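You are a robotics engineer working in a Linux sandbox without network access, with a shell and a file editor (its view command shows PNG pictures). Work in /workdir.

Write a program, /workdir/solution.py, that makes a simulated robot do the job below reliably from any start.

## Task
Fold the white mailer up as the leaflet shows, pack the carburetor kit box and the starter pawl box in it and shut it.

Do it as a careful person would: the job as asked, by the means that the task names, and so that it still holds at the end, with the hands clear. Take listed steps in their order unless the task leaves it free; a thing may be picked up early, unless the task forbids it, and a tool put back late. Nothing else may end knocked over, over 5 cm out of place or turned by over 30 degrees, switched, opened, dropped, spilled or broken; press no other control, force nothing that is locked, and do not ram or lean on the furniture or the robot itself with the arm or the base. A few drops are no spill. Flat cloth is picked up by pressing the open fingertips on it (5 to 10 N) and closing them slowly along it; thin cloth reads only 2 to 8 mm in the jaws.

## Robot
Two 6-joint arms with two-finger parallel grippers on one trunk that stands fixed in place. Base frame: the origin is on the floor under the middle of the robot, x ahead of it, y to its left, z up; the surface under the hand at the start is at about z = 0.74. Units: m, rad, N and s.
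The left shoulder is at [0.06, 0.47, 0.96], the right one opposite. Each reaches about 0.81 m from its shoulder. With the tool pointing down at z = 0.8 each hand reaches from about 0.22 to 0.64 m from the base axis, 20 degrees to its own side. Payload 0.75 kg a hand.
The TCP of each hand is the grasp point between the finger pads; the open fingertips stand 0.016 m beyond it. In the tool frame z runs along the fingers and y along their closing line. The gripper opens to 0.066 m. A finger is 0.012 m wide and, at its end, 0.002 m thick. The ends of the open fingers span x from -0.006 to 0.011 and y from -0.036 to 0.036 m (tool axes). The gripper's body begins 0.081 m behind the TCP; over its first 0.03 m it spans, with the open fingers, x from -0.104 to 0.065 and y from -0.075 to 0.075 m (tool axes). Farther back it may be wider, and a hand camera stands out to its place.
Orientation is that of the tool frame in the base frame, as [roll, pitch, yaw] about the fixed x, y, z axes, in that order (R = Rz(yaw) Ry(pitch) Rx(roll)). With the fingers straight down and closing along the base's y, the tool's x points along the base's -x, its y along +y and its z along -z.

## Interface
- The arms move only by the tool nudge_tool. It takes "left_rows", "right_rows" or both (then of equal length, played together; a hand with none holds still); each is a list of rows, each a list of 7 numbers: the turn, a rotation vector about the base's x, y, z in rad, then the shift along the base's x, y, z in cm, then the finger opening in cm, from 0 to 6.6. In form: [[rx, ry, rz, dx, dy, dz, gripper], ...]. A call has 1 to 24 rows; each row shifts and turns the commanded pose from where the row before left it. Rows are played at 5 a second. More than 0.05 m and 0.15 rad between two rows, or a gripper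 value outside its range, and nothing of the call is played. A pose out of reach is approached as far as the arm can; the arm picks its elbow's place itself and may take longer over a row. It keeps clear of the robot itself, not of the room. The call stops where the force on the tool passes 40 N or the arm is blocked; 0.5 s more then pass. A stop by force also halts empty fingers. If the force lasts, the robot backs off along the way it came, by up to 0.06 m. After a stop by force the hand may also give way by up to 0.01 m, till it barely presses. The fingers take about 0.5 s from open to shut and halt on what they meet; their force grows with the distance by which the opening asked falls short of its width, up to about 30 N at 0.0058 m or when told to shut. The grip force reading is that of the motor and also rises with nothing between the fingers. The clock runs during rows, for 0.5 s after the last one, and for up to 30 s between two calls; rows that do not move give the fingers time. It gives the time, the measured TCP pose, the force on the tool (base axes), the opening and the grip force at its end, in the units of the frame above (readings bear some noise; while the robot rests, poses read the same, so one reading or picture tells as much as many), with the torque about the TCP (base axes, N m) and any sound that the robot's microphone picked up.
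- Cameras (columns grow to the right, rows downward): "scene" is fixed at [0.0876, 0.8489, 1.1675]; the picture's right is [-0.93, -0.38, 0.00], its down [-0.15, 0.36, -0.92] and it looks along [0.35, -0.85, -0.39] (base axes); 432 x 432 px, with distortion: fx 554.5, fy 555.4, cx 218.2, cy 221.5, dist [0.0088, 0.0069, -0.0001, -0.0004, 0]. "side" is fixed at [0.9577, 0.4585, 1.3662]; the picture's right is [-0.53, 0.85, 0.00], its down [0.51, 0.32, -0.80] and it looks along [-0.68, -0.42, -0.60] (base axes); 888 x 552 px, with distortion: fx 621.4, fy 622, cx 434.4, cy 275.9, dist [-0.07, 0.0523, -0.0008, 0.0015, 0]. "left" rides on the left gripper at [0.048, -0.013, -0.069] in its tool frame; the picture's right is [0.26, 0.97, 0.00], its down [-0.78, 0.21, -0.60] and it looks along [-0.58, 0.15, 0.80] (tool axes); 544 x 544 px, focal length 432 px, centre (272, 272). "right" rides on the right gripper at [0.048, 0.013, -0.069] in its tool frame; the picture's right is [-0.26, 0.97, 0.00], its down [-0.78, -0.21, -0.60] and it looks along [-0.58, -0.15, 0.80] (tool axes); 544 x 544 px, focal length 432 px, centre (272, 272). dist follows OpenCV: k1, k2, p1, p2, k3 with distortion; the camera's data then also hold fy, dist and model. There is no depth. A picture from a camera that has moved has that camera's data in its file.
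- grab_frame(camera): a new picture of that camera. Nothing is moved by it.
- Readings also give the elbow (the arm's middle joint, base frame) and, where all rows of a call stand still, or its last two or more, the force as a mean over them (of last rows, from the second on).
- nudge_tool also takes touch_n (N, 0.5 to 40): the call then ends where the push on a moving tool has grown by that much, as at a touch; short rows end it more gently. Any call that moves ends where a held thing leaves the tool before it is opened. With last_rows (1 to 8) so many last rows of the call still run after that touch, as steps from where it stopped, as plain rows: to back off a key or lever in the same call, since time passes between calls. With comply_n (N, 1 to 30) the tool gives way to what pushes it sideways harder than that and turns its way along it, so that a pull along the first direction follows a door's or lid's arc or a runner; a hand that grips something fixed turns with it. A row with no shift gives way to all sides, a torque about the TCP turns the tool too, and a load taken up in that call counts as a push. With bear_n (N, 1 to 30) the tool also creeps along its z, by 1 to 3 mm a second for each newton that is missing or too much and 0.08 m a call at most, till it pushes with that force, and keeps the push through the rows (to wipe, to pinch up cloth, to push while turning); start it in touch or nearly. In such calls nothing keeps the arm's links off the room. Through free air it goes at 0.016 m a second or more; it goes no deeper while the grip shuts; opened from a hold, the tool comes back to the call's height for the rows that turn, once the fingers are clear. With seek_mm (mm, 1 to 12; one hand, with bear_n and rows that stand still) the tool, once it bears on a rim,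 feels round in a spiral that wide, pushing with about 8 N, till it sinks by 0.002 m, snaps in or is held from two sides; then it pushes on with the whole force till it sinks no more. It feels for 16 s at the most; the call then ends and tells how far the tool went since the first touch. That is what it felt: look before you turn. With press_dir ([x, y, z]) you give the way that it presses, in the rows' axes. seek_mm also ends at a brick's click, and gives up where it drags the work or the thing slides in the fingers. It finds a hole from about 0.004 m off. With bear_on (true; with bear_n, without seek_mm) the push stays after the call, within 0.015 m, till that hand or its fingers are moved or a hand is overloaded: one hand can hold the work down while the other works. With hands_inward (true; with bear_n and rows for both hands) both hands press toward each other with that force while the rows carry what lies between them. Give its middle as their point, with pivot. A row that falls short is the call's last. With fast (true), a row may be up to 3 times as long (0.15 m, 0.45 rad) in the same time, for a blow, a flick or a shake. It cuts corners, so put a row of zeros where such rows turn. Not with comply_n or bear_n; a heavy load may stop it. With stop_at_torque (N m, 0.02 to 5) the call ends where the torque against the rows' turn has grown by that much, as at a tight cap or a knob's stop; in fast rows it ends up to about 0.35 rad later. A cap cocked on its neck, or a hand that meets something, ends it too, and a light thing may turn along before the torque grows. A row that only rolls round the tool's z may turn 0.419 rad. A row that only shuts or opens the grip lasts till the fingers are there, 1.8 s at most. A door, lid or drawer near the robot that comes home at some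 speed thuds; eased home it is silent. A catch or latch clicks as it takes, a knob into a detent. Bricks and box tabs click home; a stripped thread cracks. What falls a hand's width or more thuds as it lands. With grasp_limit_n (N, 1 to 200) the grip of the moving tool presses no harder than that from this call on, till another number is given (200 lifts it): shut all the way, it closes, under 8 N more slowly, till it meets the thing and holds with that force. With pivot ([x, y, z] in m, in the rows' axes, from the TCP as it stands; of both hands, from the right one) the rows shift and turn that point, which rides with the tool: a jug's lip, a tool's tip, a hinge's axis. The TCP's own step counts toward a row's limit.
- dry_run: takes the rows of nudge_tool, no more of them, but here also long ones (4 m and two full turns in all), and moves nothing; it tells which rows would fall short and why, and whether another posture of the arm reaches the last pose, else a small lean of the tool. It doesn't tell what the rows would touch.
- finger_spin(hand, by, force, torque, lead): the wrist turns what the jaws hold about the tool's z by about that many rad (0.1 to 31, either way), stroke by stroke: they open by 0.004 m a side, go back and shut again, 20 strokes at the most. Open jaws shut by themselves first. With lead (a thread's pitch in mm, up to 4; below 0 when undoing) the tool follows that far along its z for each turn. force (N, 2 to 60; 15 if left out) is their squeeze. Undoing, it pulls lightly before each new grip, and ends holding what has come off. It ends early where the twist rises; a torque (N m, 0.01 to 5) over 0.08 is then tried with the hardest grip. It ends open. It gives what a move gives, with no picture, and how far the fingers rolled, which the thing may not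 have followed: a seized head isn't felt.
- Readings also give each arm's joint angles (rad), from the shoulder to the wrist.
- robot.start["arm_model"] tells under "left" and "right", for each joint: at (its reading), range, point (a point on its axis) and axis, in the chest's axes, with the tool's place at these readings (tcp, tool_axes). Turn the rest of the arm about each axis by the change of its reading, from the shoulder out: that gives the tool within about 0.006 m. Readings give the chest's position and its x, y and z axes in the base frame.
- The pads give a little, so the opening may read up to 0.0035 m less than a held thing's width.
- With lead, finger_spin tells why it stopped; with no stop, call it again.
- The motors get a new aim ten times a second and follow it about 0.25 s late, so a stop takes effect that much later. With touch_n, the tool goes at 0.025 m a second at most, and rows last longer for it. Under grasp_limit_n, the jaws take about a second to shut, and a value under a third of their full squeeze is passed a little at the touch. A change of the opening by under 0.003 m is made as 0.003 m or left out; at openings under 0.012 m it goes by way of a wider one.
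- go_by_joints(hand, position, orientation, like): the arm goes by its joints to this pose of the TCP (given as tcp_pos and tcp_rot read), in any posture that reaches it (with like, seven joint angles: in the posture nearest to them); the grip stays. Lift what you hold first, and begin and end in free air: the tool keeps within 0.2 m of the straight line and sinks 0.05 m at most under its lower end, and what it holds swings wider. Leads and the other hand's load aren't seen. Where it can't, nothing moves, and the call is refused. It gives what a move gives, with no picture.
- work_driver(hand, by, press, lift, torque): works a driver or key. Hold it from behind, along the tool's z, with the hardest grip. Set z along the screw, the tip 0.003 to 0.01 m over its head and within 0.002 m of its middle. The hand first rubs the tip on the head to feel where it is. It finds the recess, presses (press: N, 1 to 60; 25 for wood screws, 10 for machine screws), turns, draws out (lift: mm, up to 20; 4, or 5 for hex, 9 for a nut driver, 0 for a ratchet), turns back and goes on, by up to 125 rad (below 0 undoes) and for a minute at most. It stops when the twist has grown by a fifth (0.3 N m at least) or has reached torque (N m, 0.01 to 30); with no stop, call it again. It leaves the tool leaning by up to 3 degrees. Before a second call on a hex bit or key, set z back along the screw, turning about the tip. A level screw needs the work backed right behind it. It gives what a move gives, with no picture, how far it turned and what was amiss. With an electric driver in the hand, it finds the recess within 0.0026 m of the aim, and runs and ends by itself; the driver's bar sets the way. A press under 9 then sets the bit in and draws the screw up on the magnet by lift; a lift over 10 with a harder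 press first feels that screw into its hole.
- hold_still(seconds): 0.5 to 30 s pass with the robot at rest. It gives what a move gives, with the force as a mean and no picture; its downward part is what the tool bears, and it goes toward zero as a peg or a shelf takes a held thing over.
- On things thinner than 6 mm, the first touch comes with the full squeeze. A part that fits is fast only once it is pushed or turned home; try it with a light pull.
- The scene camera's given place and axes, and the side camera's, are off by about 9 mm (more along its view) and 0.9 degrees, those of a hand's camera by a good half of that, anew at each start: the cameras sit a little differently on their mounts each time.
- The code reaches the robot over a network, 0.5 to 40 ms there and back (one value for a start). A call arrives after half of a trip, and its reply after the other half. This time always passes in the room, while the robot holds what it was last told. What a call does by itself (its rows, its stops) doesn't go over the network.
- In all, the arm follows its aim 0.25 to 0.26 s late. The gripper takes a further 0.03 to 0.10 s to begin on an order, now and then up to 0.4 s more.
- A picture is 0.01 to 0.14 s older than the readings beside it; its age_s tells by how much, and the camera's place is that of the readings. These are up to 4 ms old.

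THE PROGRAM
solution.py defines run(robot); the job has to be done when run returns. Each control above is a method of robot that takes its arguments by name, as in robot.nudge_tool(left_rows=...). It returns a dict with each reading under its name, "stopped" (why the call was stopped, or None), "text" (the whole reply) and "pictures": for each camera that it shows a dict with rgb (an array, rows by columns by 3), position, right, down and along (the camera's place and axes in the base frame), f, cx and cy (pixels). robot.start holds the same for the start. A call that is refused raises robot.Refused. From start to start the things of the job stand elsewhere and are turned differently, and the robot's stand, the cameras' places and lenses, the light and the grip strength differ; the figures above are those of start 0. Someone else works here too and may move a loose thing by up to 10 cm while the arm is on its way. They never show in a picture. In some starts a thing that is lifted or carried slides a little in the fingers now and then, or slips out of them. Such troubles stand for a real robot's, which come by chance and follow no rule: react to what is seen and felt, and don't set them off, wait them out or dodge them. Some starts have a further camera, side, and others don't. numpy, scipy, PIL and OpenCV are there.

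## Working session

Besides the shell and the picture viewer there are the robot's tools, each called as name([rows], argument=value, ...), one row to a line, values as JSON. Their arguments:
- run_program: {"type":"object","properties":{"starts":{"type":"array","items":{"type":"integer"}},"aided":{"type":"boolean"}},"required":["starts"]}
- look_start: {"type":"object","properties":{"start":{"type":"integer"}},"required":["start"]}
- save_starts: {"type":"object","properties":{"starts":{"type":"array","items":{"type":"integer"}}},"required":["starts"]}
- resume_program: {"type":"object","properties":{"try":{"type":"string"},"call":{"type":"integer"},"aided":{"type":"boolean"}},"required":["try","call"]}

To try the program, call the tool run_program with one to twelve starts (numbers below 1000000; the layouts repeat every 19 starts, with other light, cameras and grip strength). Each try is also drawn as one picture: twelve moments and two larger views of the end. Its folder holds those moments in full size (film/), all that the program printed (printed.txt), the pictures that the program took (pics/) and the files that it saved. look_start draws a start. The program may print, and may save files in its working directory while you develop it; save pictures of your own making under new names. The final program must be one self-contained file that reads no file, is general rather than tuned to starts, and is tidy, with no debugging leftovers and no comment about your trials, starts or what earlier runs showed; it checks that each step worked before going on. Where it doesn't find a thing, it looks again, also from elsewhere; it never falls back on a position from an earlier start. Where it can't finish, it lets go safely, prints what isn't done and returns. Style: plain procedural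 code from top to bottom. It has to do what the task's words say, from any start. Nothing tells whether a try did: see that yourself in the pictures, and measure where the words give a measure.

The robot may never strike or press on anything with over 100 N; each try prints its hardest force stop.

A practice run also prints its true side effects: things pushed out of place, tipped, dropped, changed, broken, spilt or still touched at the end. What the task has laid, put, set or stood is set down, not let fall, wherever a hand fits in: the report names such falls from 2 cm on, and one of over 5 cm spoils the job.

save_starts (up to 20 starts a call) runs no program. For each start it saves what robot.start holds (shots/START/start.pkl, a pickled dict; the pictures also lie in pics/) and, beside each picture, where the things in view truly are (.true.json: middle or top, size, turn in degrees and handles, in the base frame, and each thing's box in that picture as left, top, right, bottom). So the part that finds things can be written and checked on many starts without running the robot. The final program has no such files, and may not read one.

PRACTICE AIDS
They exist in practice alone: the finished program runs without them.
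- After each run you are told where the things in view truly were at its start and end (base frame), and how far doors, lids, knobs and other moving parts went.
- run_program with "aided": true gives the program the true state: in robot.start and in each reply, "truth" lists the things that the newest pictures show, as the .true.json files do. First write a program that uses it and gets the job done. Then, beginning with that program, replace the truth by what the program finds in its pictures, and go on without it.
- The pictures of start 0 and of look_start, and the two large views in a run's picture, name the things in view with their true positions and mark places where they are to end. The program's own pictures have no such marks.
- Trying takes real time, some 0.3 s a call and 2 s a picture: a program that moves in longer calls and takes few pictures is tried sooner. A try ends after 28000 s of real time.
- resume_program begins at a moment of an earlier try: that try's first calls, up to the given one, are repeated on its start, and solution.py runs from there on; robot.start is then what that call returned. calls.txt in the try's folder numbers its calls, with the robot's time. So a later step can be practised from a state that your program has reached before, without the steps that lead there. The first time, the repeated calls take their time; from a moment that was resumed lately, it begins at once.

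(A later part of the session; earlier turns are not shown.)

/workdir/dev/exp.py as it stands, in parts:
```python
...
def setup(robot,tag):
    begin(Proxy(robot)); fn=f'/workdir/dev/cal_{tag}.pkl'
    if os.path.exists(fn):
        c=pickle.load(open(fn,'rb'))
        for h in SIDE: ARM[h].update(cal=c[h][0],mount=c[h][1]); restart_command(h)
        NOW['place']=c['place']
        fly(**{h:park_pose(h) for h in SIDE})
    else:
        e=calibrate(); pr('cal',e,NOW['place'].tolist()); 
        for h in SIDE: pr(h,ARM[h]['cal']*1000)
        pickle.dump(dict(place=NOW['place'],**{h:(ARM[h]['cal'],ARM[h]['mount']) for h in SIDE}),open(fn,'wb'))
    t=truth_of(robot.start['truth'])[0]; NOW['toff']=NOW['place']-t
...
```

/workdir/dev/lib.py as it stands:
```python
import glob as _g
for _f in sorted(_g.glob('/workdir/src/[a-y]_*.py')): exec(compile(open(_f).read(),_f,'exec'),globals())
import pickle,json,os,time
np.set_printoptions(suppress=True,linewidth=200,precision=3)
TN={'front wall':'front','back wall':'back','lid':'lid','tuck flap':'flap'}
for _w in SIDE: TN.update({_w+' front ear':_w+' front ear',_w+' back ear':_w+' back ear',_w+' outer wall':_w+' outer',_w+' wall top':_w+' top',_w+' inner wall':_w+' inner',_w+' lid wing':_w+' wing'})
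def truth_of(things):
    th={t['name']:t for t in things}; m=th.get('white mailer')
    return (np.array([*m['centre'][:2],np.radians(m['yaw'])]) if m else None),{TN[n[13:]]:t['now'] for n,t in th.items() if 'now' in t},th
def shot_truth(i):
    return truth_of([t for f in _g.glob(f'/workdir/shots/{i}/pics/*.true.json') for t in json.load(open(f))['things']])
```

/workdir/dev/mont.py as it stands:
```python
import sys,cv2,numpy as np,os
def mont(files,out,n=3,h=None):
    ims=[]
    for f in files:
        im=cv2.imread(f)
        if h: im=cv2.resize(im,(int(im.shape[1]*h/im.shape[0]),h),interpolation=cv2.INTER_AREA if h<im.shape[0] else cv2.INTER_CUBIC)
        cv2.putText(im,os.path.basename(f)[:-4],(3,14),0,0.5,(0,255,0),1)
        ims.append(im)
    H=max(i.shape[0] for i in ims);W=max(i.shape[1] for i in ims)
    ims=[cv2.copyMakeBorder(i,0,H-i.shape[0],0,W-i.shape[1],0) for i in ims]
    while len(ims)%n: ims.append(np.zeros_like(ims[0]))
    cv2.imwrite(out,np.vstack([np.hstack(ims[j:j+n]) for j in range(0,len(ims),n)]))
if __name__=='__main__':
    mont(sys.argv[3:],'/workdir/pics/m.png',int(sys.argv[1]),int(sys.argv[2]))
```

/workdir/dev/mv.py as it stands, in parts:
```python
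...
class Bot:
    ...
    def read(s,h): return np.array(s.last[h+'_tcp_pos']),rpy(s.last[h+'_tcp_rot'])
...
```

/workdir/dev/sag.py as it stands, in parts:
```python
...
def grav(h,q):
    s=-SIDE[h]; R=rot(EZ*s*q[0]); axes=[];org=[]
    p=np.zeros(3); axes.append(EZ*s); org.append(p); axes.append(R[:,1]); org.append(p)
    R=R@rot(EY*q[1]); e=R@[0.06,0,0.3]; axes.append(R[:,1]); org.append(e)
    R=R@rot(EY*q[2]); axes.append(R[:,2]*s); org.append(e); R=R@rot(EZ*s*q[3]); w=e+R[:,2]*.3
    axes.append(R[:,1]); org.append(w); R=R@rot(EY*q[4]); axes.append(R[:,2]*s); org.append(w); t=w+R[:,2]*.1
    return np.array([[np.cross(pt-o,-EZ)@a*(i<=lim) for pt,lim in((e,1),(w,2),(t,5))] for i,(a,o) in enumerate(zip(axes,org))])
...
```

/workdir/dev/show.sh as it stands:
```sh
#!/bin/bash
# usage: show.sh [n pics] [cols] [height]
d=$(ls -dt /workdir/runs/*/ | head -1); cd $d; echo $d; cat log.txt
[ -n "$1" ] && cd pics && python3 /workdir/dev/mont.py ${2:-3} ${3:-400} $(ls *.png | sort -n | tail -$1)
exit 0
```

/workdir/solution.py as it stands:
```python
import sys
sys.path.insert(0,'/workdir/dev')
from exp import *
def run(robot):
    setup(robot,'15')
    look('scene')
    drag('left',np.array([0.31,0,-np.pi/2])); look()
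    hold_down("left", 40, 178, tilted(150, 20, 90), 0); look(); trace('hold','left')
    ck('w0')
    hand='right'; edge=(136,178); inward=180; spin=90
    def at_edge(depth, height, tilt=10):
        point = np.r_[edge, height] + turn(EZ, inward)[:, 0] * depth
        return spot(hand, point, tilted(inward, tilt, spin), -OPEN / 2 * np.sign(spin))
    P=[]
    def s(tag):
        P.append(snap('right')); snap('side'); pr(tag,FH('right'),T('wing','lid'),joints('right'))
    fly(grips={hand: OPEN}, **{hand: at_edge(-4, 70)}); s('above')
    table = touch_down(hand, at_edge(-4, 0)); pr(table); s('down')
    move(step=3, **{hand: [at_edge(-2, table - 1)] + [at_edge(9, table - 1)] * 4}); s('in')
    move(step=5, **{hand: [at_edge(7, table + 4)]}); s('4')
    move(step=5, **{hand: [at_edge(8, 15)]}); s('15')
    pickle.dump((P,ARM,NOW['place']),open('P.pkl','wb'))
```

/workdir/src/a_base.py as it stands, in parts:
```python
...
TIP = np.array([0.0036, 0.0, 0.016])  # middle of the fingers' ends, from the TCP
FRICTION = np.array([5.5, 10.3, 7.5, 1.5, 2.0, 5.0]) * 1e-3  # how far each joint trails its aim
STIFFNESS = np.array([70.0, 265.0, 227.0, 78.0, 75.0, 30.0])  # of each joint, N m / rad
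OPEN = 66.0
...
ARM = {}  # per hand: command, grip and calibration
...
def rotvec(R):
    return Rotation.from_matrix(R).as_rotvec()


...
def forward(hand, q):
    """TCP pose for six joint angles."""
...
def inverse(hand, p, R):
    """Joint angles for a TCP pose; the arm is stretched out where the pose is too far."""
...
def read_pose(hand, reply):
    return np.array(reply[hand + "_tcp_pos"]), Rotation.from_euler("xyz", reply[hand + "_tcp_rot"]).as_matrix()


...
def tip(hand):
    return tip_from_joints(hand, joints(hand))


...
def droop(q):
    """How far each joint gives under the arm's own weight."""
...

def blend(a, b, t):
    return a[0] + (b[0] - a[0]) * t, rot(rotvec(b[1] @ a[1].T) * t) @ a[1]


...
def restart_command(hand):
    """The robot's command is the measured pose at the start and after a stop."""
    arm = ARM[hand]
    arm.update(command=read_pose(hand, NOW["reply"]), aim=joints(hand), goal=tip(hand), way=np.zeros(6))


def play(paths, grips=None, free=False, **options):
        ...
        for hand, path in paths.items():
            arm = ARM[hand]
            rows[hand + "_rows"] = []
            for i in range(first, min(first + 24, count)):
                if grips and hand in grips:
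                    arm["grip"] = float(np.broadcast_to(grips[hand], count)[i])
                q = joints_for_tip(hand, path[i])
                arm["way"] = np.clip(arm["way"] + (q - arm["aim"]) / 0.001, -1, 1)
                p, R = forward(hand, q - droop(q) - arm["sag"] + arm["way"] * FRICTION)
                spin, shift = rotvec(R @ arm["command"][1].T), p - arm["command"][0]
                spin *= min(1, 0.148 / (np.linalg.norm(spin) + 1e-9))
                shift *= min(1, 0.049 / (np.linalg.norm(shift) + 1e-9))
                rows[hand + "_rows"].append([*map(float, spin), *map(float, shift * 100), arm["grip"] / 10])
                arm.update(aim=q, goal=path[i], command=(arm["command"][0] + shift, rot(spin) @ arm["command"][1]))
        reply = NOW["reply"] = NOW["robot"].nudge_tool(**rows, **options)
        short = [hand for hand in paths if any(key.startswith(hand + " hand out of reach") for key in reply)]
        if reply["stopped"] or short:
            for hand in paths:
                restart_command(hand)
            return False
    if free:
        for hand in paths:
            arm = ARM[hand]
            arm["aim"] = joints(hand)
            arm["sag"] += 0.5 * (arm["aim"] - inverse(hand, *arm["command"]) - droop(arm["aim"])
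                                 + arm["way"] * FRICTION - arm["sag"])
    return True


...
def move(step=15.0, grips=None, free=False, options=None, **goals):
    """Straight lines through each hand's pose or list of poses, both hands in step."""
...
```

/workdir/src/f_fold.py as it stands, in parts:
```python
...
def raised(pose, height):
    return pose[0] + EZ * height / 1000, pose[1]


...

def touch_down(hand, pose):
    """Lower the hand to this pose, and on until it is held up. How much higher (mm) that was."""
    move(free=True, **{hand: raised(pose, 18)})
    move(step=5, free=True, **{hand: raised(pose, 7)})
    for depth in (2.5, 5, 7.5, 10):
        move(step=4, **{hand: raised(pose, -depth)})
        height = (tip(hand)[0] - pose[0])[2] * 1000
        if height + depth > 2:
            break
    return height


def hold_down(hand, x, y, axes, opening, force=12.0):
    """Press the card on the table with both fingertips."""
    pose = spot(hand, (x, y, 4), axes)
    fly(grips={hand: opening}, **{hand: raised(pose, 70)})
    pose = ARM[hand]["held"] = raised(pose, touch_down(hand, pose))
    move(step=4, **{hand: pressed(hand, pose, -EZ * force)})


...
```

View /workdir/pics/m.png

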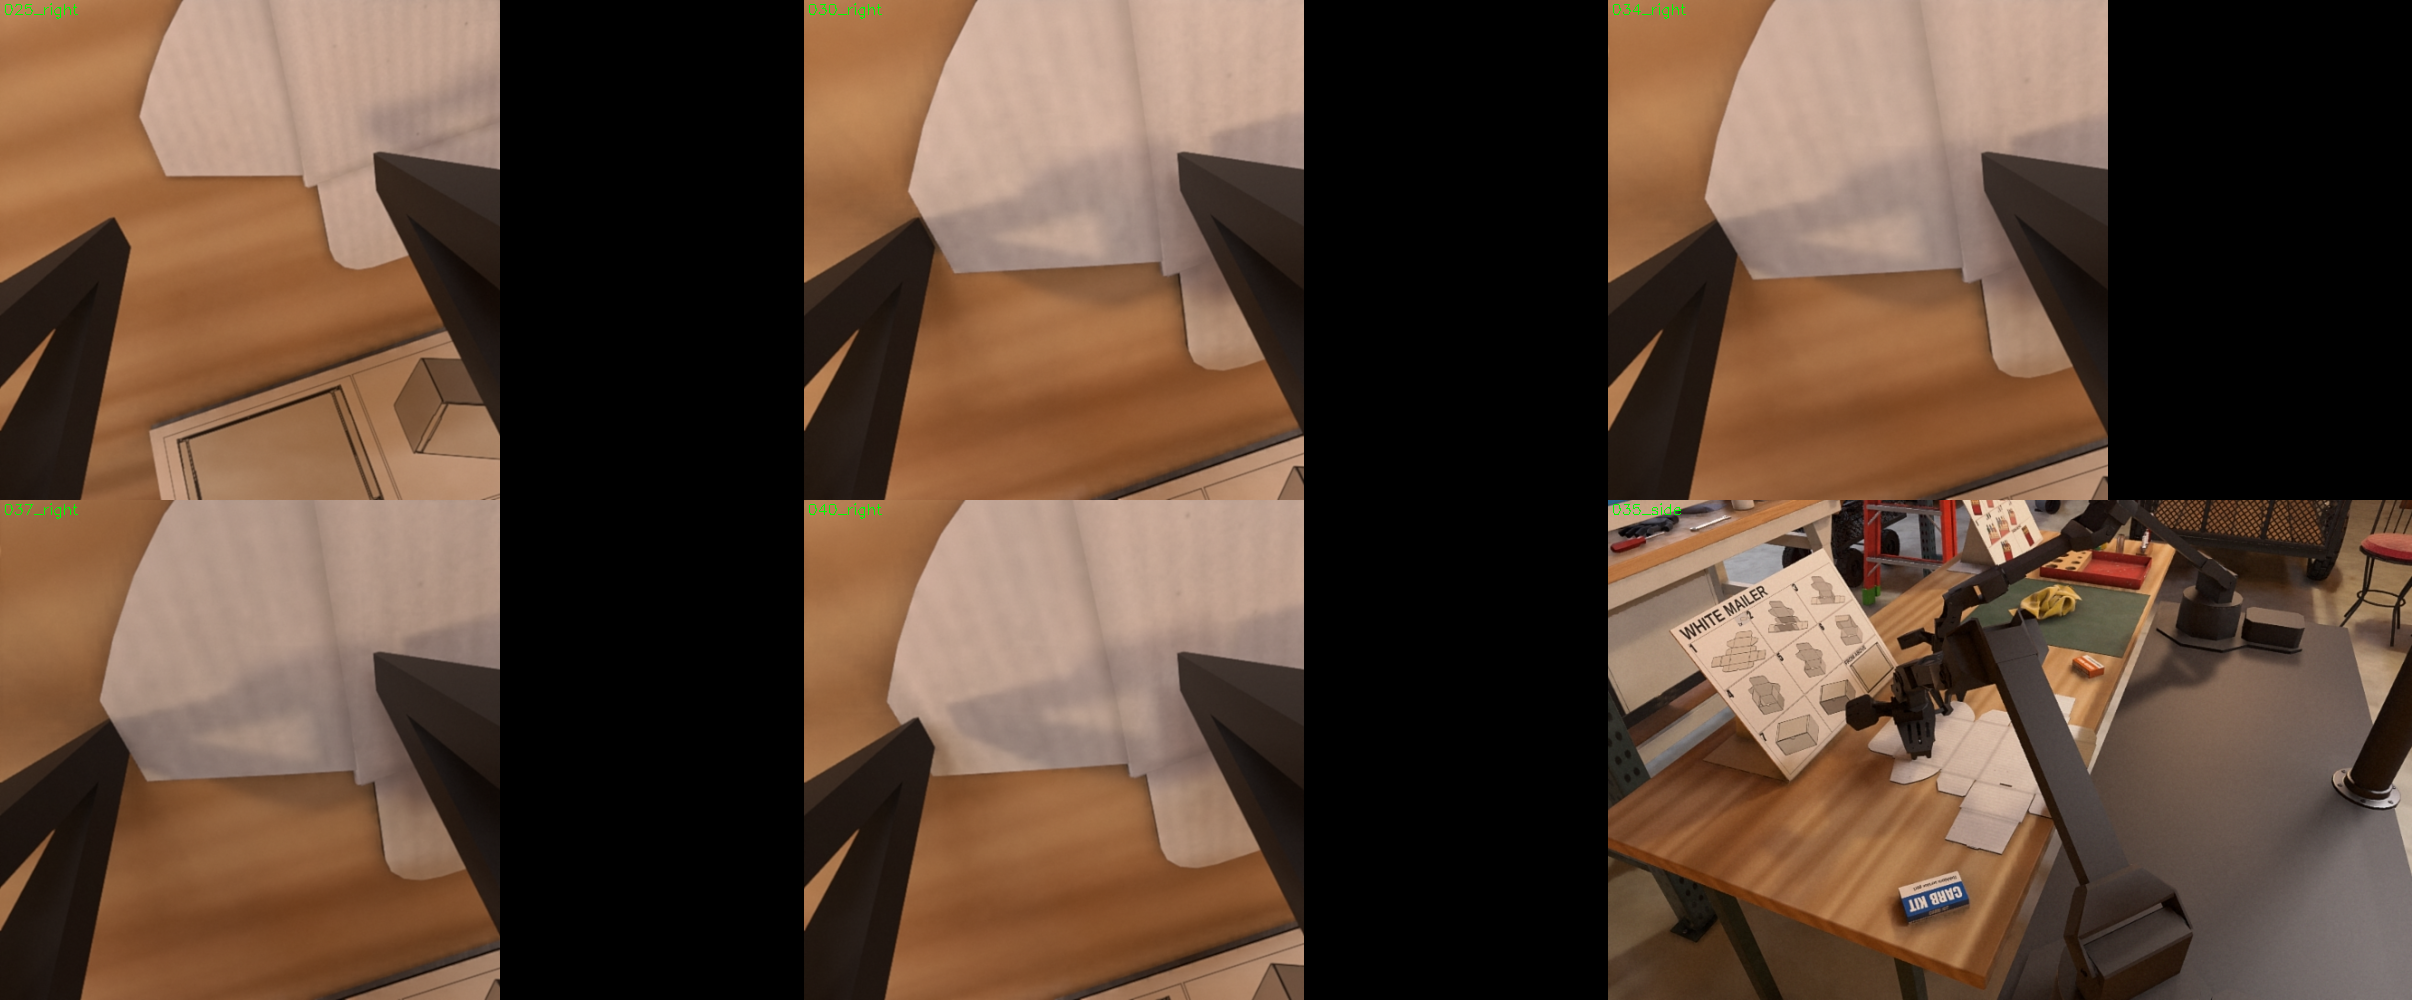

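```bash
cd /workdir/dev; cat sag2.py; ls ../runs/*/calls.pkl
```

```text
import sys; a=sys.argv[1:]; sys.argv=sys.argv[:1]
from sag import *
S=[]
for d in a:
  log,arm=pickle.load(open(d+'/calls.pkl','rb')); ways=pickle.load(open(d+'/ways.pkl','rb'))
  for h in SIDE:
    Q=np.array([inverse(h,*read_pose(h,log[k][1])) for k,w,g in ways]); C=np.array([inverse(h,*log[k][0][h]) for k,w,g in ways])
    S.append((h,Q,Q-C,np.array([grav(h,q) for q in Q]),np.array([w[h] for k,w,g in ways])))
X=[]
for i in range(6):
    A=np.vstack([np.c_[G[:,i,[0,2]],W[:,i],np.tile(np.eye(4)[j],(len(D),1))] for j,(h,Q,D,G,W) in enumerate(S)]); b=np.concatenate([s[2][:,i] for s in S])
    x=np.linalg.lstsq(A,b,rcond=None)[0]; print(i,(x*1000).round(1),(np.std(A@x-b)*1000).round(1)); X.append(x[:3])
X=np.array(X)
for gain in (1,.7,.5,.3):
  E=[]
  for h,Q,D,G,W in S:
    ARM[h]=dict(cal=np.zeros(15))
    res=D-(G[:,:,[0,2]]*X[:,:2]).sum(2)-W*X[:,2]; off=np.zeros(6); e=[]
    for q,r in zip(Q,res): e.append(jacobian(h,q)@(r-off)); off+=gain*(r-off)
    E.append(e)
  E=np.array(E)*1000; print(gain,E[:,3::3].std((0,1)),E[:,1::3].std((0,1)),E[:,2::3].std((0,1)))
../runs/011_start15/calls.pkl
../runs/012_start15/calls.pkl
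../runs/013_start15/calls.pkl
../runs/013_start3/calls.pkl
../runs/014_start15/calls.pkl
../runs/016_start15/calls.pkl
../runs/017_start15/calls.pkl
```

```bash
cd /workdir/dev; cat sag.py; cat ../runs/013_start15/solution.py; cat > fr3.py <<'E'
from lib import *
# per call: joint error vs last direction of travel and gravity load
import sys
for d in sys.argv[1:]:
  log,arm=pickle.load(open(d+'/calls.pkl','rb'))
  for h in ['right']:
    Q=np.array([inverse(h,*read_pose(h,r)) for c,r in log]); C=np.array([inverse(h,*c[h]) for c,r in log])
    for k in range(1,len(log)):
        if np.abs(C[k]-C[k-1]).max()<1e-5: continue
        dr=droop(Q[k]); print(k,np.round(Q[k],2),'droop',np.round(dr[1:3]*1000),'err',np.round((Q[k]-C[k]-dr)*1000),'dq',np.round((Q[k]-Q[k-1])*1000))
E
python3 fr3.py ../runs/017_start15 | head -40
```

```text
from lib import *
import sys
def grav(h,q):
    s=-SIDE[h]; R=rot(EZ*s*q[0]); axes=[];org=[]
    p=np.zeros(3); axes.append(EZ*s); org.append(p); axes.append(R[:,1]); org.append(p)
    R=R@rot(EY*q[1]); e=R@[0.06,0,0.3]; axes.append(R[:,1]); org.append(e)
    R=R@rot(EY*q[2]); axes.append(R[:,2]*s); org.append(e); R=R@rot(EZ*s*q[3]); w=e+R[:,2]*.3
    axes.append(R[:,1]); org.append(w); R=R@rot(EY*q[4]); axes.append(R[:,2]*s); org.append(w); t=w+R[:,2]*.1
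    return np.array([[np.cross(pt-o,-EZ)@a*(i<=lim) for pt,lim in((e,1),(w,2),(t,5))] for i,(a,o) in enumerate(zip(axes,org))])
for d in sys.argv[1:]:
  log,arm=pickle.load(open(d+'/calls.pkl','rb')); ways=pickle.load(open(d+'/ways.pkl','rb'))
  for h in SIDE:
    D=[];G=[];W=[];E=[]
    for k,w,g in ways:
        cmd,r=log[k]; q=inverse(h,*read_pose(h,r)); D.append(q-inverse(h,*cmd[h])); G.append(grav(h,q)); W.append(w[h]); E.append(tip_from_joints(h,q,np.zeros(15))[0]-g[h][0])
    D,G,W,E=map(np.array,(D,G,W,E)); print(d,h,'err fly',E[::3].std(0)*1000,'small',E[1::3].std(0)*1000,E[2::3].std(0)*1000)
    for i in range(6):
        A=np.c_[G[:,i],W[:,i],np.ones(len(D))]; x=np.linalg.lstsq(A,D[:,i],rcond=None)[0]; print('  ',i,(x*1000).round(1),'res',(np.std(A@x-D[:,i])*1000).round(1),'raw',(D[:,i].std()*1000).round(1))
import sys
sys.path.insert(0,'/workdir/dev')
from exp import *
def run(robot):
    begin(Proxy(robot))
    rng=np.random.default_rng(1)
    for h in SIDE:
        pr(h,robot.start[h+'_tcp_pos'],robot.start[h+'_tcp_rot'])
        p,R=park_pose(h)
        r=NOW['reply']=robot.go_by_joints(hand=h,position=[float(v) for v in p],orientation=[float(v) for v in Rotation.from_matrix(R).as_euler('xyz')])
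        pr(r['t'],r['text'][:300].replace('\n',' | '))
        restart_command(h); ARM[h]['command']=(p,R)
        pr(h,(inverse(h,p,R)-joints(h))*1000)
    ways=[]
    def rec(): ways.append((len(NOW['robot'].log)-1,{h:ARM[h]['way'].copy() for h in SIDE},{h:ARM[h]['goal'] for h in SIDE}))
    for k in range(30):
        g={}
        for h,s in SIDE.items():
            while True:
                p=np.array([rng.uniform(.25,.52),s*rng.uniform(0.12,0.36),rng.uniform(.83,.92)])
                pose=(p,tilted(-s*rng.uniform(30,110),rng.uniform(0,50),rng.choice([0,90,-90])))
                if roomy(h,pose) and (hand_points(pose)[:,1]*s).min()>0.03: break
            g[h]=pose
        fly(**g); rec()
        for j in range(2):
            move(step=5,free=True,**{h:(ARM[h]['goal'][0]+rng.normal(size=3)*[0.012,0.012,0.012],ARM[h]['goal'][1]) for h in SIDE}); rec()
    dump(); pickle.dump(ways,open('ways.pkl','wb'))
14 [0.64 0.8  1.09 0.16 1.1  0.58] droop [24.  9.] err [  1. -39.  37. -17. -22.  -7.] dq [ 252. 1041. -966.  141. -153.  532.]
15 [0.63 0.89 1.11 0.18 0.99 0.56] droop [25.  9.] err [  8. -43.  30. -15. -28.   5.] dq [  -7.   86.   24.   18. -104.  -19.]
16 [0.63 0.92 1.09 0.19 0.99 0.55] droop [25.  9.] err [  6. -36.  30. -12. -22.   4.] dq [ -0.  34. -19.   8.  -7.  -7.]
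17 [0.63 0.93 1.09 0.18 0.97 0.55] droop [25.  9.] err [  3. -41.  38. -19. -25.   9.] dq [  1.  12.   1.  -6. -19.   2.]
18 [0.64 0.96 1.03 0.17 1.01 0.59] droop [25.  9.] err [-15. -39.  38. -24. -12.   5.] dq [  7.  29. -60. -13.  46.  31.]
19 [0.62 0.83 1.08 0.17 1.09 0.57] droop [24.  9.] err [ 10.  -4.  29. -15. -25.   3.] dq [ -15. -137.   52.    4.   81.  -14.]
20 [0.62 0.82 1.08 0.17 1.1  0.57] droop [24.  9.] err [ 10.  -6.  33. -16. -28.   5.] dq [-0. -9. -0. -1.  8.  4.]
27 [ 0.35  0.75  1.51  1.27  0.95 -0.38] droop [22.  8.] err [ 10. -11.  16.  12. -23.  -6.] dq [-274.  -60.  434. 1097. -157. -959.]
28 [ 0.35  0.86  1.49  1.32  0.92 -0.48] droop [23.  7.] err [  9. -37.  28.  16. -20.  -5.] dq [  -1.  107.  -23.   52.  -25. -101.]
29 [0.48 0.99 1.13 1.2  1.01 0.36] droop [25.  9.] err [ -1. -43.  33.   0. -26.  -6.] dq [ 130.  133. -363. -117.   88.  846.]
30 [0.43 0.94 1.36 1.48 1.2  1.48] droop [24.  7.] err [ -4.   3. -23. -32.   1.  22.] dq [ -46.  -52.  238.  276.  190. 1122.]
31 [0.45 0.84 1.51 1.51 1.17 1.44] droop [23.  7.] err [ -5.  -3. -20. -34.  -4.  37.] dq [  21. -105.  148.   31.  -27.  -44.]
32 [0.46 0.83 1.52 1.51 1.17 1.44] droop [23.  7.] err [ -5.  -3. -21. -36.  -3.  40.] dq [ 2. -9. 13.  2. -1. -0.]
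33 [0.52 0.69 1.79 1.62 1.13 1.29] droop [21.  6.] err [ -4. -10.  -9. -28.  -8.  31.] dq [  60. -134.  266.  107.  -41. -149.]
34 [0.49 0.73 1.67 1.56 1.15 1.38] droop [21.  7.] err [  7. -32.  -0. -26. -11.  28.] dq [ -30.   40. -118.  -55.   17.   85.]
36 [0.27 0.64 1.75 1.4  1.3  1.38] droop [20.  6.] err [ -2.  -3. -17. -22.   5.  21.] dq [-215.  -95.   83. -153.  148.    1.]
38 [ 0.38 -0.21  2.04  0.01  1.27  0.06] droop [7. 9.] err [ -7. -11.  -5.   2.  -4.  -3.] dq [  116.  -853.   284. -1393.   -32. -1323.]
51 [ 1.2   0.56  1.54 -0.17  0.93 -0.27] droop [20.  8.] err [-10. -35.  24.  10. -17. -15.] dq [ 811.  780. -498. -182. -342. -325.]
52 [ 1.2   0.66  1.57 -0.2   0.81 -0.23] droop [21.  7.] err [ -9. -41.  20.   3. -20. -23.] dq [   5.   93.   32.  -27. -121.   40.]
53 [ 1.21  0.68  1.57 -0.2   0.8  -0.22] droop [21.  7.] err [ -9. -43.  31.   9. -16. -23.] dq [  0.  24.  -6.   4. -16.   9.]
54 [ 1.21  0.68  1.57 -0.2   0.8  -0.22] droop [21.  7.] err [ -9. -66.  38.  15.   4. -30.] dq [ 0.  0. -0.  0.  0.  0.]
55 [ 1.19  0.72  1.5  -0.21  0.82 -0.23] droop [22.  8.] err [  8. -21.  -6.  -5.  -6.   5.] dq [-20.  38. -69.  -9.  22. -11.]
56 [ 1.19  0.67  1.49 -0.64  0.83  0.04] droop [22.  8.] err [  6. -16. -16.   5.  -1. -19.] dq [   8.  -53.   -6. -438.   14.  274.]
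57 [ 1.26  0.56  1.53 -0.62  0.93  0.04] droop [21.  8.] err [ -2.  12. -10. -12. -10.   3.] dq [  62. -107.   34.   28.   94.   -2.]
58 [ 1.    0.47  1.92  0.49  0.8  -1.14] droop [17.  6.] err [  348.    90.  -529. -1420.   173.  1563.] dq [ -258.   -91.   398.  1102.  -130. -1175.]
59 [ 0.73  0.47  2.28  1.93  0.58 -2.62] droop [16.  5.] err [ 10. -36. -12.   6.  -6.  10.] dq [ -263.     1.   353.  1440.  -219. -1482.]
60 [ 0.69  0.58  2.03  1.66  0.56 -2.34] droop [19.  6.] err [ -2. -32.   5.  26.   3. -10.] dq [ -42.  107. -251. -262.  -19.  272.]
61 [ 0.54  0.36  2.18  1.46  0.64 -2.26] droop [16.  6.] err [  7.  -4. -17.  28.   2. -10.] dq [-157. -213.  158. -199.   86.   85.]
62 [ 0.43  0.58  1.93  1.54  0.56 -2.19] droop [19.  7.] err [  9. -29.   9.  42.  -1. -29.] dq [-107.  221. -254.   74.  -87.   66.]
63 [ 0.55  0.63  1.91  1.64  0.49 -2.23] droop [20.  7.] err [  1. -28.   8.  37.  -0. -22.] dq [118.  44. -23. 105. -70. -32.]
64 [ 0.71  0.57  2.03  1.94  0.41 -2.4 ] droop [19.  6.] err [  1. -32.   6.  35.  -1. -24.] dq [ 164.  -60.  125.  299.  -77. -174.]
65 [ 0.57  0.34  2.22  1.7   0.47 -2.26] droop [16.  7.] err [ 11. -10. -16.  16.  -8.  -2.] dq [-135. -232.  187. -243.   57.  142.]
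```

```bash
cd /workdir/dev; cat > fr4.py <<'E'
import sys; a=sys.argv[1:]; sys.argv=sys.argv[:1]
from sag import *
for d in a:
  log,arm=pickle.load(open(d+'/calls.pkl','rb')); ways=pickle.load(open(d+'/ways.pkl','rb'))
  for h in SIDE:
    Q=np.array([inverse(h,*read_pose(h,log[k][1])) for k,w,g in ways]); C=np.array([inverse(h,*log[k][0][h]) for k,w,g in ways])
    G=np.array([grav(h,q) for q in Q]); W=np.array([w[h] for k,w,g in ways]); D=Q-C
    print(d,h,'q range',Q.min(0),Q.max(0))
    for i in range(1,5):
        g=G[:,i]@[1,0.5,1.5]
        A=np.c_[g,W[:,i],W[:,i]*abs(g),np.ones(len(D))]; b=D[:,i]
        x=np.linalg.lstsq(A,b,rcond=None)[0]; print(i,(x*1000).round(1),(np.std(A@x-b)*1000).round(1),'g',g.min().round(2),g.max().round(2))
E
python3 fr4.py ../runs/013_start15 ../runs/013_start3; grep -n "go_by_joints" ../runs/013_start15/calls.txt
```

```text
../runs/013_start15 left q range [ 0.079 -0.507  1.014 -0.082  0.329 -3.022] [0.976 0.711 2.531 1.403 1.351 2.954]
1 [ 20.   -0.8 -11.2  -3.3] 2.9 g 0.3 1.33
2 [28.9 -4.9 -4.  -5.6] 3.6 g 0.42 0.62
3 [81.1 -2.9 28.4  0.8] 5.4 g -0.08 0.01
4 [20.3 -1.4 13.   1.8] 4.1 g -0.05 0.07
../runs/013_start15 right q range [-0.117 -0.356  1.213 -0.054  0.212 -2.928] [1.021 0.663 2.816 1.371 1.208 2.672]
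1 [ 22.   -2.  -10.9  -6.2] 3.6 g 0.3 1.28
2 [17.6 -5.7 -4.  -0.6] 3.6 g 0.36 0.61
3 [168.8   0.6 -85.1   1.1] 5.7 g -0.07 0.01
4 [52.2 -3.7 18.3  3.3] 4.7 g -0.08 0.09
../runs/013_start3 left q range [ 0.079 -0.498  1.017 -0.083  0.321 -3.011] [0.975 0.716 2.53  1.405 1.355 2.953]
1 [18.4 -5.3 -6.2  1.9] 2.8 g 0.31 1.33
2 [ 1.  -6.1 -2.8  5.2] 3.6 g 0.42 0.62
3 [33.2 -2.3  7.5 -1.7] 4.9 g -0.08 0.01
4 [39.8 -1.4 -9.9  0.2] 3.6 g -0.05 0.07
../runs/013_start3 right q range [-0.112 -0.356  1.231 -0.06   0.21  -2.927] [1.017 0.65  2.812 1.371 1.197 2.676]
1 [ 21.4  -0.8 -10.7  -3.3] 2.2 g 0.3 1.27
2 [17.9 -8.6  0.5 -4.3] 3.7 g 0.36 0.61
3 [233.2  -1.1   6.3   2.3] 5.6 g -0.07 0.01
4 [52.2 -2.4  8.3  4.7] 4.5 g -0.08 0.09
1:1 1.7 s go_by_joints
2:2 3.2 s go_by_joints
```

```bash
cd /workdir/dev; cat > fr3.py <<'E'
from lib import *
import sys
for d in sys.argv[1:]:
  log,arm=pickle.load(open(d+'/calls.pkl','rb'))
  for h in SIDE:
    Q=np.array([inverse(h,*read_pose(h,r)) for c,r in log]); C=np.array([inverse(h,*c[h]) for c,r in log])
    for k in range(1,min(len(log),52)):
        if np.abs(C[k]-C[k-1]).max()<1e-5: continue
        dr=droop(Q[k]); w=np.sign(Q[k]-Q[k-1]); fr=FRICTION.copy(); fr[1]=0.001+0.7*dr[1]
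        p,R=forward(h,Q[k]-dr+w*fr); c=log[k][0][h]
        print(h[0],k,'p',np.round(c[0],2),'dp',np.round((p-c[0])*1000),'dR',np.round(rotvec(R@c[1].T)*1000),'chest',log[k][1]['chest position'],np.round(np.array(log[k][1][h+'_joint angles']),3))
E
python3 fr3.py ../runs/017_start15 | cut -c1-170
```

```text
l 1 p [ 0.33 -0.03  0.84] dp [ 0. -0.  3.] dR [  7. -24.  -4.] chest [0.0, -0.0, 0.9599] [ 1.129  0.78   0.     1.131 -0.185  1.124  1.384]
l 2 p [ 0.33 -0.02  0.78] dp [1. 2. 2.] dR [  7. -17.  -2.] chest [0.0, -0.0, 0.9599] [ 1.121  0.862  0.     1.162 -0.182  1.014  1.403]
l 3 p [ 0.33 -0.03  0.78] dp [-1.  3.  2.] dR [ 10. -24.  -8.] chest [0.0, -0.0, 0.9599] [ 1.121  0.878  0.     1.162 -0.183  0.988  1.407]
l 4 p [ 0.33 -0.03  0.77] dp [-1. -1.  6.] dR [  4. -22.  -6.] chest [0.0, -0.0, 0.9599] [ 1.122  0.902  0.     1.154 -0.176  0.984  1.41 ]
l 5 p [ 0.32 -0.02  0.75] dp [  6. -13.  36.] dR [-55. -61. -19.] chest [-0.0001, -0.0001, 0.9599] [ 1.124  0.902  0.     1.155 -0.18   0.981  1.41 ]
l 6 p [0.3  0.   0.76] dp [ 8. -4. 22.] dR [-31. -41.  13.] chest [0.0, -0.0, 0.9599] [ 1.143  0.78   0.     1.405 -0.201  0.857  1.41 ]
l 7 p [ 0.3  -0.    0.85] dp [-1.  0.  8.] dR [  4. -31.  -2.] chest [0.0, -0.0, 0.9599] [ 1.157  0.66   0.     1.372 -0.178  1.011  1.368]
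l 8 p [0.51 0.04 0.84] dp [3. 3. 6.] dR [ 19. -20.   9.] chest [0.0, -0.0, 0.9599] [0.719 0.806 0.    1.107 0.169 0.857 1.311]
l 9 p [0.51 0.05 0.79] dp [1. 2. 5.] dR [ 11. -17.  11.] chest [0.0, -0.0, 0.9599] [0.719 0.885 0.    1.15  0.197 0.731 1.283]
l 10 p [0.51 0.04 0.78] dp [-2. -2.  4.] dR [ 16. -17.  12.] chest [0.0, -0.0, 0.9599] [0.719 0.911 0.    1.143 0.192 0.716 1.283]
l 11 p [0.51 0.04 0.77] dp [2. 2. 4.] dR [ 16. -20.   8.] chest [0.0, -0.0, 0.9599] [0.719 0.932 0.    1.136 0.201 0.705 1.265]
l 12 p [0.51 0.04 0.77] dp [4. 1. 7.] dR [ 10. -19.  19.] chest [0.0, -0.0, 0.9599] [0.719 0.935 0.    1.129 0.201 0.702 1.265]
l 13 p [0.5  0.05 0.74] dp [ 20. -13.  51.] dR [-57. -97.  15.] chest [-0.0001, -0.0001, 0.9599] [0.717 0.934 0.    1.136 0.206 0.693 1.264]
l 21 p [0.51 0.04 0.85] dp [5. 3. 7.] dR [ 15. -24.  19.] chest [0.0, -0.0, 0.9599] [0.716 0.824 0.    1.114 0.183 0.843 1.292]
l 22 p [0.27 0.05 0.84] dp [1. 0. 6.] dR [-27.  -3.   1.] chest [0.0, -0.0, 0.9599] [ 1.004  0.389  0.     1.904  0.445  0.525 -0.737]
l 23 p [0.27 0.05 0.78] dp [-0.  1.  5.] dR [-25.  -3. -10.] chest [0.0, -0.0, 0.9599] [ 1.009  0.506  0.     1.922  0.517  0.398 -0.833]
l 24 p [0.28 0.05 0.77] dp [2. 1. 5.] dR [-25.   1.   6.] chest [0.0, -0.0, 0.9599] [ 1.009  0.536  0.     1.911  0.513  0.377 -0.82 ]
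l 25 p [0.28 0.05 0.76] dp [ 2. -1.  9.] dR [-27.  -5.  -6.] chest [-0.0001, -0.0, 0.9599] [ 1.012  0.555  0.     1.904  0.511  0.365 -0.826]
l 26 p [0.27 0.06 0.75] dp [ 12. -16.  31.] dR [-91. -44.  17.] chest [0.0, -0.0001, 0.9599] [ 1.016  0.555  0.     1.906  0.503  0.356 -0.799]
l 37 p [0.28 0.05 0.85] dp [-0. -0.  6.] dR [-26.  -6.   0.] chest [0.0, -0.0, 0.9599] [ 1.019  0.387  0.     1.894  0.346  0.532 -0.634]
l 39 p [ 0.31 -0.    0.84] dp [2. 1. 4.] dR [  6. -26.  -7.] chest [0.0, -0.0, 0.9599] [ 1.154  0.675  0.     1.333 -0.246  1.033  1.445]
l 40 p [0.31 0.   0.78] dp [2. 1. 3.] dR [  9. -20.   0.] chest [0.0, -0.0, 0.9599] [ 1.147  0.764  0.     1.361 -0.223  0.918  1.45 ]
l 41 p [0.31 0.   0.77] dp [1. 1. 4.] dR [  7. -25.   6.] chest [0.0, -0.0, 0.9599] [ 1.147  0.78   0.     1.372 -0.215  0.888  1.45 ]
l 42 p [0.31 0.   0.76] dp [0. 3. 5.] dR [  8. -23.  -7.] chest [-0.0001, -0.0, 0.9599] [ 1.143  0.794  0.     1.374 -0.204  0.867  1.438]
l 43 p [0.3  0.01 0.75] dp [ 7. -9. 18.] dR [-29. -44.  -7.] chest [0.0, -0.0001, 0.9599] [ 1.143  0.794  0.     1.374 -0.201  0.869  1.429]
l 44 p [0.37 0.01 0.76] dp [ -8. -10.  15.] dR [-16. -31. -25.] chest [-0.0002, -0.0, 0.9599] [ 1.058  0.864  0.     1.234 -0.166  0.915  1.257]
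l 45 p [ 0.37 -0.    0.85] dp [5. 4. 7.] dR [  0. -31.   7.] chest [0.0, -0.0, 0.9599] [ 1.026  0.754  0.     1.204 -0.155  1.047  1.218]
l 46 p [0.38 0.14 0.84] dp [1. 1. 5.] dR [-23.  -5.   3.] chest [0.0, -0.0, 0.9599] [ 0.63   0.368  0.     2.012  0.934  0.538 -1.525]
l 47 p [0.37 0.14 0.78] dp [-1.  2.  3.] dR [-22.  -0.  -3.] chest [0.0, -0.0, 0.9599] [ 0.635  0.499  0.     2.018  1.107  0.454 -1.74 ]
l 48 p [0.37 0.14 0.77] dp [1. 1. 5.] dR [-26.  -3.  -5.] chest [0.0, -0.0, 0.9599] [ 0.639  0.527  0.     2.016  1.129  0.438 -1.768]
l 49 p [0.37 0.14 0.76] dp [ 2. -0.  9.] dR [-28.  -8.  -6.] chest [-0.0001, -0.0, 0.9599] [ 0.642  0.546  0.     2.011  1.154  0.426 -1.798]
l 50 p [0.36 0.15 0.75] dp [ 13. -10.  28.] dR [-71. -50.   9.] chest [-0.0001, -0.0001, 0.9599] [ 0.642  0.545  0.     2.016  1.169  0.421 -1.794]
r 14 p [ 0.51 -0.1   0.84] dp [-1. -1.  3.] dR [ -4. -22.   8.] chest [-0.0001, -0.0001, 0.9599] [0.637 0.805 0.    1.082 0.161 1.1   0.576]
r 15 p [ 0.51 -0.11  0.78] dp [-1. -2.  3.] dR [ -2. -22.   3.] chest [-0.0001, -0.0001, 0.9599] [0.63  0.89  0.    1.107 0.18  0.995 0.557]
r 16 p [ 0.51 -0.1   0.78] dp [ 1. -1.  3.] dR [  1. -22.   2.] chest [-0.0001, -0.0001, 0.9599] [0.63  0.923 0.    1.089 0.187 0.988 0.552]
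r 17 p [ 0.51 -0.1   0.77] dp [-5. -2. -0.] dR [-14. -13.  -2.] chest [-0.0001, -0.0001, 0.9599] [0.63  0.935 0.    1.087 0.182 0.972 0.552]
r 18 p [ 0.51 -0.08  0.77] dp [  3. -10.   2.] dR [-19. -13. -10.] chest [-0.0002, -0.0001, 0.9599] [0.639 0.963 0.    1.03  0.168 1.016 0.585]
r 19 p [ 0.52 -0.11  0.85] dp [-3. -2.  1.] dR [ -7. -16.   6.] chest [-0.0001, -0.0001, 0.9599] [0.623 0.827 0.    1.08  0.173 1.098 0.571]
r 20 p [ 0.51 -0.11  0.85] dp [ 1. -1.  6.] dR [ -0. -27.  -5.] chest [-0.0001, -0.0001, 0.9599] [0.623 0.82  0.    1.079 0.171 1.107 0.572]
r 27 p [ 0.52 -0.14  0.85] dp [0. 0. 8.] dR [ -0. -22. -17.] chest [0.0, -0.0001, 0.9599] [ 0.349  0.756  0.     1.508  1.265  0.949 -0.384]
r 28 p [ 0.52 -0.14  0.79] dp [1. 1. 5.] dR [ -0. -13. -18.] chest [0.0, -0.0001, 0.9599] [ 0.347  0.862  0.     1.485  1.318  0.923 -0.483]
r 29 p [ 0.52 -0.05  0.82] dp [0. 1. 5.] dR [ -7. -14. -14.] chest [0.0, -0.0001, 0.9599] [0.478 0.995 0.    1.122 1.203 1.012 0.361]
r 30 p [ 0.48 -0.07  0.84] dp [ 5. -3.  9.] dR [-11. -11.   5.] chest [0.0, -0.0001, 0.9599] [0.433 0.941 0.    1.363 1.478 1.203 1.484]
r 31 p [ 0.45 -0.07  0.86] dp [2. 0. 9.] dR [-17. -12.   9.] chest [0.0, -0.0001, 0.9599] [0.452 0.838 0.    1.51  1.51  1.176 1.438]
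r 32 p [ 0.45 -0.07  0.86] dp [2. 0. 9.] dR [-17.  -9.  10.] chest [0.0, -0.0001, 0.9599] [0.456 0.829 0.    1.522 1.513 1.175 1.438]
r 33 p [ 0.39 -0.07  0.86] dp [-0.  0.  8.] dR [-13. -11.   8.] chest [0.0, -0.0001, 0.9599] [0.515 0.695 0.    1.787 1.618 1.133 1.292]
r 34 p [ 0.42 -0.07  0.86] dp [1. 0. 5.] dR [-18.  -1.   6.] chest [0.0, -0.0001, 0.9599] [0.485 0.735 0.    1.672 1.562 1.15  1.375]
r 36 p [ 0.44 -0.17  0.89] dp [ 2. -3.  8.] dR [-8. -4.  7.] chest [-0.0001, -0.0001, 0.9599] [0.269 0.642 0.    1.749 1.405 1.304 1.379]
r 38 p [ 0.33 -0.36  0.99] dp [-0. -0.  4.] dR [  8. -19.   6.] chest [0.0, -0.0, 0.9599] [ 0.384 -0.209  0.     2.033  0.012  1.274  0.054]
r 51 p [ 0.26 -0.02  0.83] dp [ 1. -0.  5.] dR [19. -0. 14.] chest [-0.0001, -0.0001, 0.9599] [ 1.201  0.567  0.     1.539 -0.173  0.934 -0.272]
```

```bash
cd /workdir/dev; cat > fr4.py <<'E'
from lib import *
S=[]
for d in ('../runs/013_start15','../runs/013_start3'):
  log,arm=pickle.load(open(d+'/calls.pkl','rb')); ways=pickle.load(open(d+'/ways.pkl','rb'))
  for h in SIDE:
    Q=np.array([inverse(h,*read_pose(h,log[k][1])) for k,w,g in ways]); C=np.array([inverse(h,*log[k][0][h]) for k,w,g in ways])
    S.append((Q-C,np.array([droop(q) for q in Q]),np.array([w[h] for k,w,g in ways])))
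D,G,W=[np.vstack([s[i] for s in S]) for i in range(3)]
for i in range(6):
    A=np.c_[G[:,i],W[:,i]*1e-3,W[:,i]*abs(G[:,i]),np.ones(len(D))*1e-3]; x=np.linalg.lstsq(A,D[:,i],rcond=None)[0]; print(i,x.round(2),(np.std(A@x-D[:,i])*1000).round(1),(G[:,i]*1000).min().round(),(G[:,i]*1000).max().round())
E
python3 fr4.py
```

```text
0 [ 0.   -5.56  0.   -1.65] 3.2 0.0 0.0
1 [ 1.04 -3.97 -0.47  0.3 ] 3.6 2.0 23.0
2 [ 1.04 -6.23 -0.19 -1.17] 4.1 6.0 9.0
3 [ 0.91 -1.15 -0.13  0.81] 5.8 -11.0 1.0
4 [ 1.07 -1.92 -0.    2.34] 4.7 -4.0 4.0
5 [ 0.   -5.64  0.   -0.37] 7.4 0.0 0.0
```

```bash
cd /workdir; python3 - <<'E'
s=open('src/a_base.py').read()
s=s.replace('''FRICTION = np.array([5.5, 10.3, 7.5, 1.5, 2.0, 5.0]) * 1e-3  # how far each joint trails its aim
''','')
s=s.replace('''def blend(a, b, t):''','''def trail(q):
    """How far each joint trails its aim by friction."""
    return np.array([5.5, 4.0, 6.2, 1.2, 2.0, 5.5]) * 1e-3 + np.abs(droop(q)) * [0, 0.5, 0.2, 0.1, 0, 0]


def blend(a, b, t):''')
s=s.replace('arm["way"] * FRICTION)','arm["way"] * trail(q))').replace('arm["way"] * FRICTION -','arm["way"] * trail(arm["aim"]) -')
open('src/a_base.py','w').write(s)
s=open('src/f_fold.py').read()
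a=s.index('def touch_down'); b=s.index('def hold_down')
s=s[:a]+'''def touch_down(hand, pose):
    """Lower the hand to this pose, and on until it is held up. How much higher (mm) that was."""
    move(free=True, **{hand: raised(pose, 20)})
    move(step=5, free=True, **{hand: raised(pose, 12)})
    move(step=5, **{hand: raised(pose, 6)})
    lag = min((tip(hand)[0] - pose[0])[2] * 1000 - 6, 2)
    for depth in (3.5, 6, 8.5, 11):
        move(step=4, **{hand: raised(pose, -depth)})
        height = (tip(hand)[0] - pose[0])[2] * 1000
        if height + depth > max(lag, 0) + 3:
            break
    return height


'''+s[b:]
open('src/f_fold.py','w').write(s)
s=open('dev/exp.py').read()
s=s.replace("ARM[h].update(cal=c[h][0],mount=c[h][1]); restart_command(h)","ARM[h].update(cal=c[h][0],mount=c[h][1]); ARM[h]['goal']=tip(h)")
open('dev/exp.py','w').write(s)
E
grep -n FRICTION src/*.py dev/exp.py; rm dev/cal_15.pkl
```

```text
(no output)
```

run_program(starts=[15], aided=true)

```text
start 15: the program ran to its end; ended at 103 s after 76 calls; force stops 0; side effects: parts mailer lid is still touched; picture: runs/019_start15/film.png
truly, at the start (base frame, m): white mailer middle [0.347, -0.027, 0.741], turned -86.0 degrees; carburetor kit box middle [0.329, 0.338, 0.749], turned 42.0 degrees; white mailer inside top [0.351, -0.026, 0.743], turned -86.0 degrees; starter pawl box middle [0.292, -0.367, 0.75], turned -39.0 degrees; white mailer right wall top middle [0.358, -0.187, 0.741], turned to -0.0 degrees (shut 90.0, open 0.0); white mailer right outer wall middle [0.356, -0.149, 0.741], turned to -0.0 degrees (shut 90.0, open 0.0); white mailer right inner wall middle [0.361, -0.224, 0.741], turned to -0.0 degrees (shut 90.0, open 0.0);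 white mailer right back ear middle [0.439, -0.128, 0.741], turned to 0.0 degrees (shut 90.0, open 0.0); white mailer right front ear middle [0.27, -0.14, 0.741], turned to -0.0 degrees (shut 90.0, open 0.0); white mailer right lid wing middle [0.523, -0.117, 0.741], turned to 0.0 degrees (shut 90.0, open 0.0); white mailer left wall top middle [0.335, 0.134, 0.741], turned to -0.0 degrees (shut 90.0, open 0.0); white mailer left inner wall middle [0.333, 0.171, 0.741], turned to -0.0 degrees (shut 90.0, open 0.0); white mailer left outer wall middle [0.338, 0.096, 0.741], turned to -0.0 degrees (shut 90.0, open 0.0); white mailer back wall middle [0.433, -0.02, 0.741], turned to -0.0 degrees (shut 90.0, open 0.0); white mailer left front ear middle [0.255, 0.075, 0.741], turned to -0.0 degrees (shut 90.0, open 0.0); white mailer front wall middle [0.261, -0.033, 0.741], turned to 0.0 degrees (shut 90.0, open 0.0)
truly, at the end (base frame, m): white mailer middle [0.325, -0.005, 0.742], turned -88.0 degrees; carburetor kit box middle [0.329, 0.338, 0.749], turned 42.0 degrees; white mailer inside top [0.329, -0.005, 0.743], turned -88.0 degrees; starter pawl box middle [0.292, -0.367, 0.75], turned -39.0 degrees; white mailer right lid wing middle [0.498, -0.101, 0.742], turned to 1.3 degrees (shut 90.0, open 0.0); white mailer lid middle [0.495, 0.002, 0.741], turned to 0.0 degrees (shut 90.0, open 0.0); white mailer left lid wing middle [0.491, 0.104, 0.741], turned to 0.0 degrees (shut 90.0, open 0.0); white mailer tuck flap middle [0.576, 0.005, 0.741], turned to 0.0 degrees (shut 90.0, open 0.0); white mailer back wall middle [0.411, -0.002, 0.742], turned to -0.0 degrees (shut 90.0, open 0.0); white mailer right back ear middle [0.413, -0.109, 0.742], turned to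 0.0 degrees (shut 90.0, open 0.0); white mailer left back ear middle [0.405, 0.106, 0.742], turned to 0.0 degrees (shut 90.0, open 0.0); white mailer right outer wall middle [0.33, -0.128, 0.742], turned to 0.0 degrees (shut 90.0, open 0.0); white mailer right wall top middle [0.331, -0.165, 0.742], turned to -0.0 degrees (shut 90.0, open 0.0); white mailer left outer wall middle [0.32, 0.118, 0.742], turned to 0.0 degrees (shut 90.0, open 0.0); white mailer right inner wall middle [0.332, -0.202, 0.742], turned to -0.0 degrees (shut 90.0, open 0.0); white mailer left wall top middle [0.319, 0.156, 0.742], turned to 0.0 degrees (shut 90.0, open 0.0)
truly, parts that move: white mailer right wall top turns from 90 (shut) to 0 (open) degrees: -0 at the start, -0 to -0 on the way, -0 at the end; white mailer right outer wall turns from 90 (shut) to 0 (open) degrees: -0 at the start, -0 to -0 on the way, 0 at the end; white mailer right inner wall turns from 90 (shut) to 0 (open) degrees: -0 at the start, -0 to -0 on the way, -0 at the end; white mailer right back ear turns from 90 (shut) to 0 (open) degrees: 0 at the start, 0 to 0 on the way, 0 at the end; white mailer right front ear turns from 90 (shut) to 0 (open) degrees: -0 at the start, -0 to -0 on the way, 0 at the end; white mailer right lid wing turns from 90 (shut) to 0 (open) degrees: 0 at the start, 0 to 3.4 on the way, 1.3 at the end; white mailer left wall top turns from 90 (shut) to 0 (open) degrees: -0 at the start, -0 to -0 on the way, 0 at the end; white mailer left inner wall turns from 90 (shut) to 0 (open) degrees: -0 at the start, -0 to -0 on the way, 0 at the end
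```

```bash
cd /workdir; dev/show.sh
```

```text
/workdir/runs/019_start15/
cal [2.3, 2.1, 0.9, 2.0, 3.1, 2.4, 1.3, 3.3, 1.0, 1.3, 1.3, 1.9, 1.8, 2.7, 1.3] [0.3388015497091414, -0.02521461663625657, -1.5038182390300412]
left [19.2, 10.7, -2.3, -55.8, 31.8, -81.9, -0.7, -0.8, 2.2, -1.0, 0.2, 0.5, 1.1, 0.9, 0.5]
right [5.8, 1.9, 7.0, -19.1, 37.1, -8.7, 1.1, 1.8, 1.9, -1.0, -0.1, -0.1, -3.3, 0.8, -0.3]
  dragged l:(-13,-10,4.6) e(4,5,11) F[7,4,0]  |d 4 9 1 2 t0
  hold l:(-36,179,1.7) e(14,12,22) F[7,7,11]  |d 0 0 2 0 t0
CK w0 58 t 90.2
above rf:(137,175,71.7) e(-3,-3,1.7) F[6,-8,1] lid=0 LW=0 RW=0 |d -0 -1 2 0 t0 [0.6, 0.8, 1.0, 0.2, 1.1, 0.6]
-0.439
down rf:(142,178,-0.5) e(2,0,3.0) F[3,-6,8] RW=0 lid=0 LW=0 |d -0 -1 2 0 t0 [0.6, 0.9, 1.1, 0.2, 1.0, 0.5]
in rf:(136,182,-0.4) e(9,4,1.0) F[11,-12,6] RW=-0 lid=0 LW=0 |d -0 -1 2 0 t0 [0.6, 1.0, 1.0, 0.2, 1.0, 0.6]
4 rf:(136,182,3.5) e(7,4,-0.0) F[-5,10,-4] RW=3 lid=0 LW=0 |d -0 -1 2 0 t0 [0.6, 1.0, 1.0, 0.2, 1.0, 0.6]
15 rf:(130,179,18.5) e(2,1,3.5) F[-3,4,-4] RW=1 lid=0 LW=0 |d -0 -1 2 0 t0 [0.6, 0.9, 1.0, 0.2, 1.0, 0.6]
```

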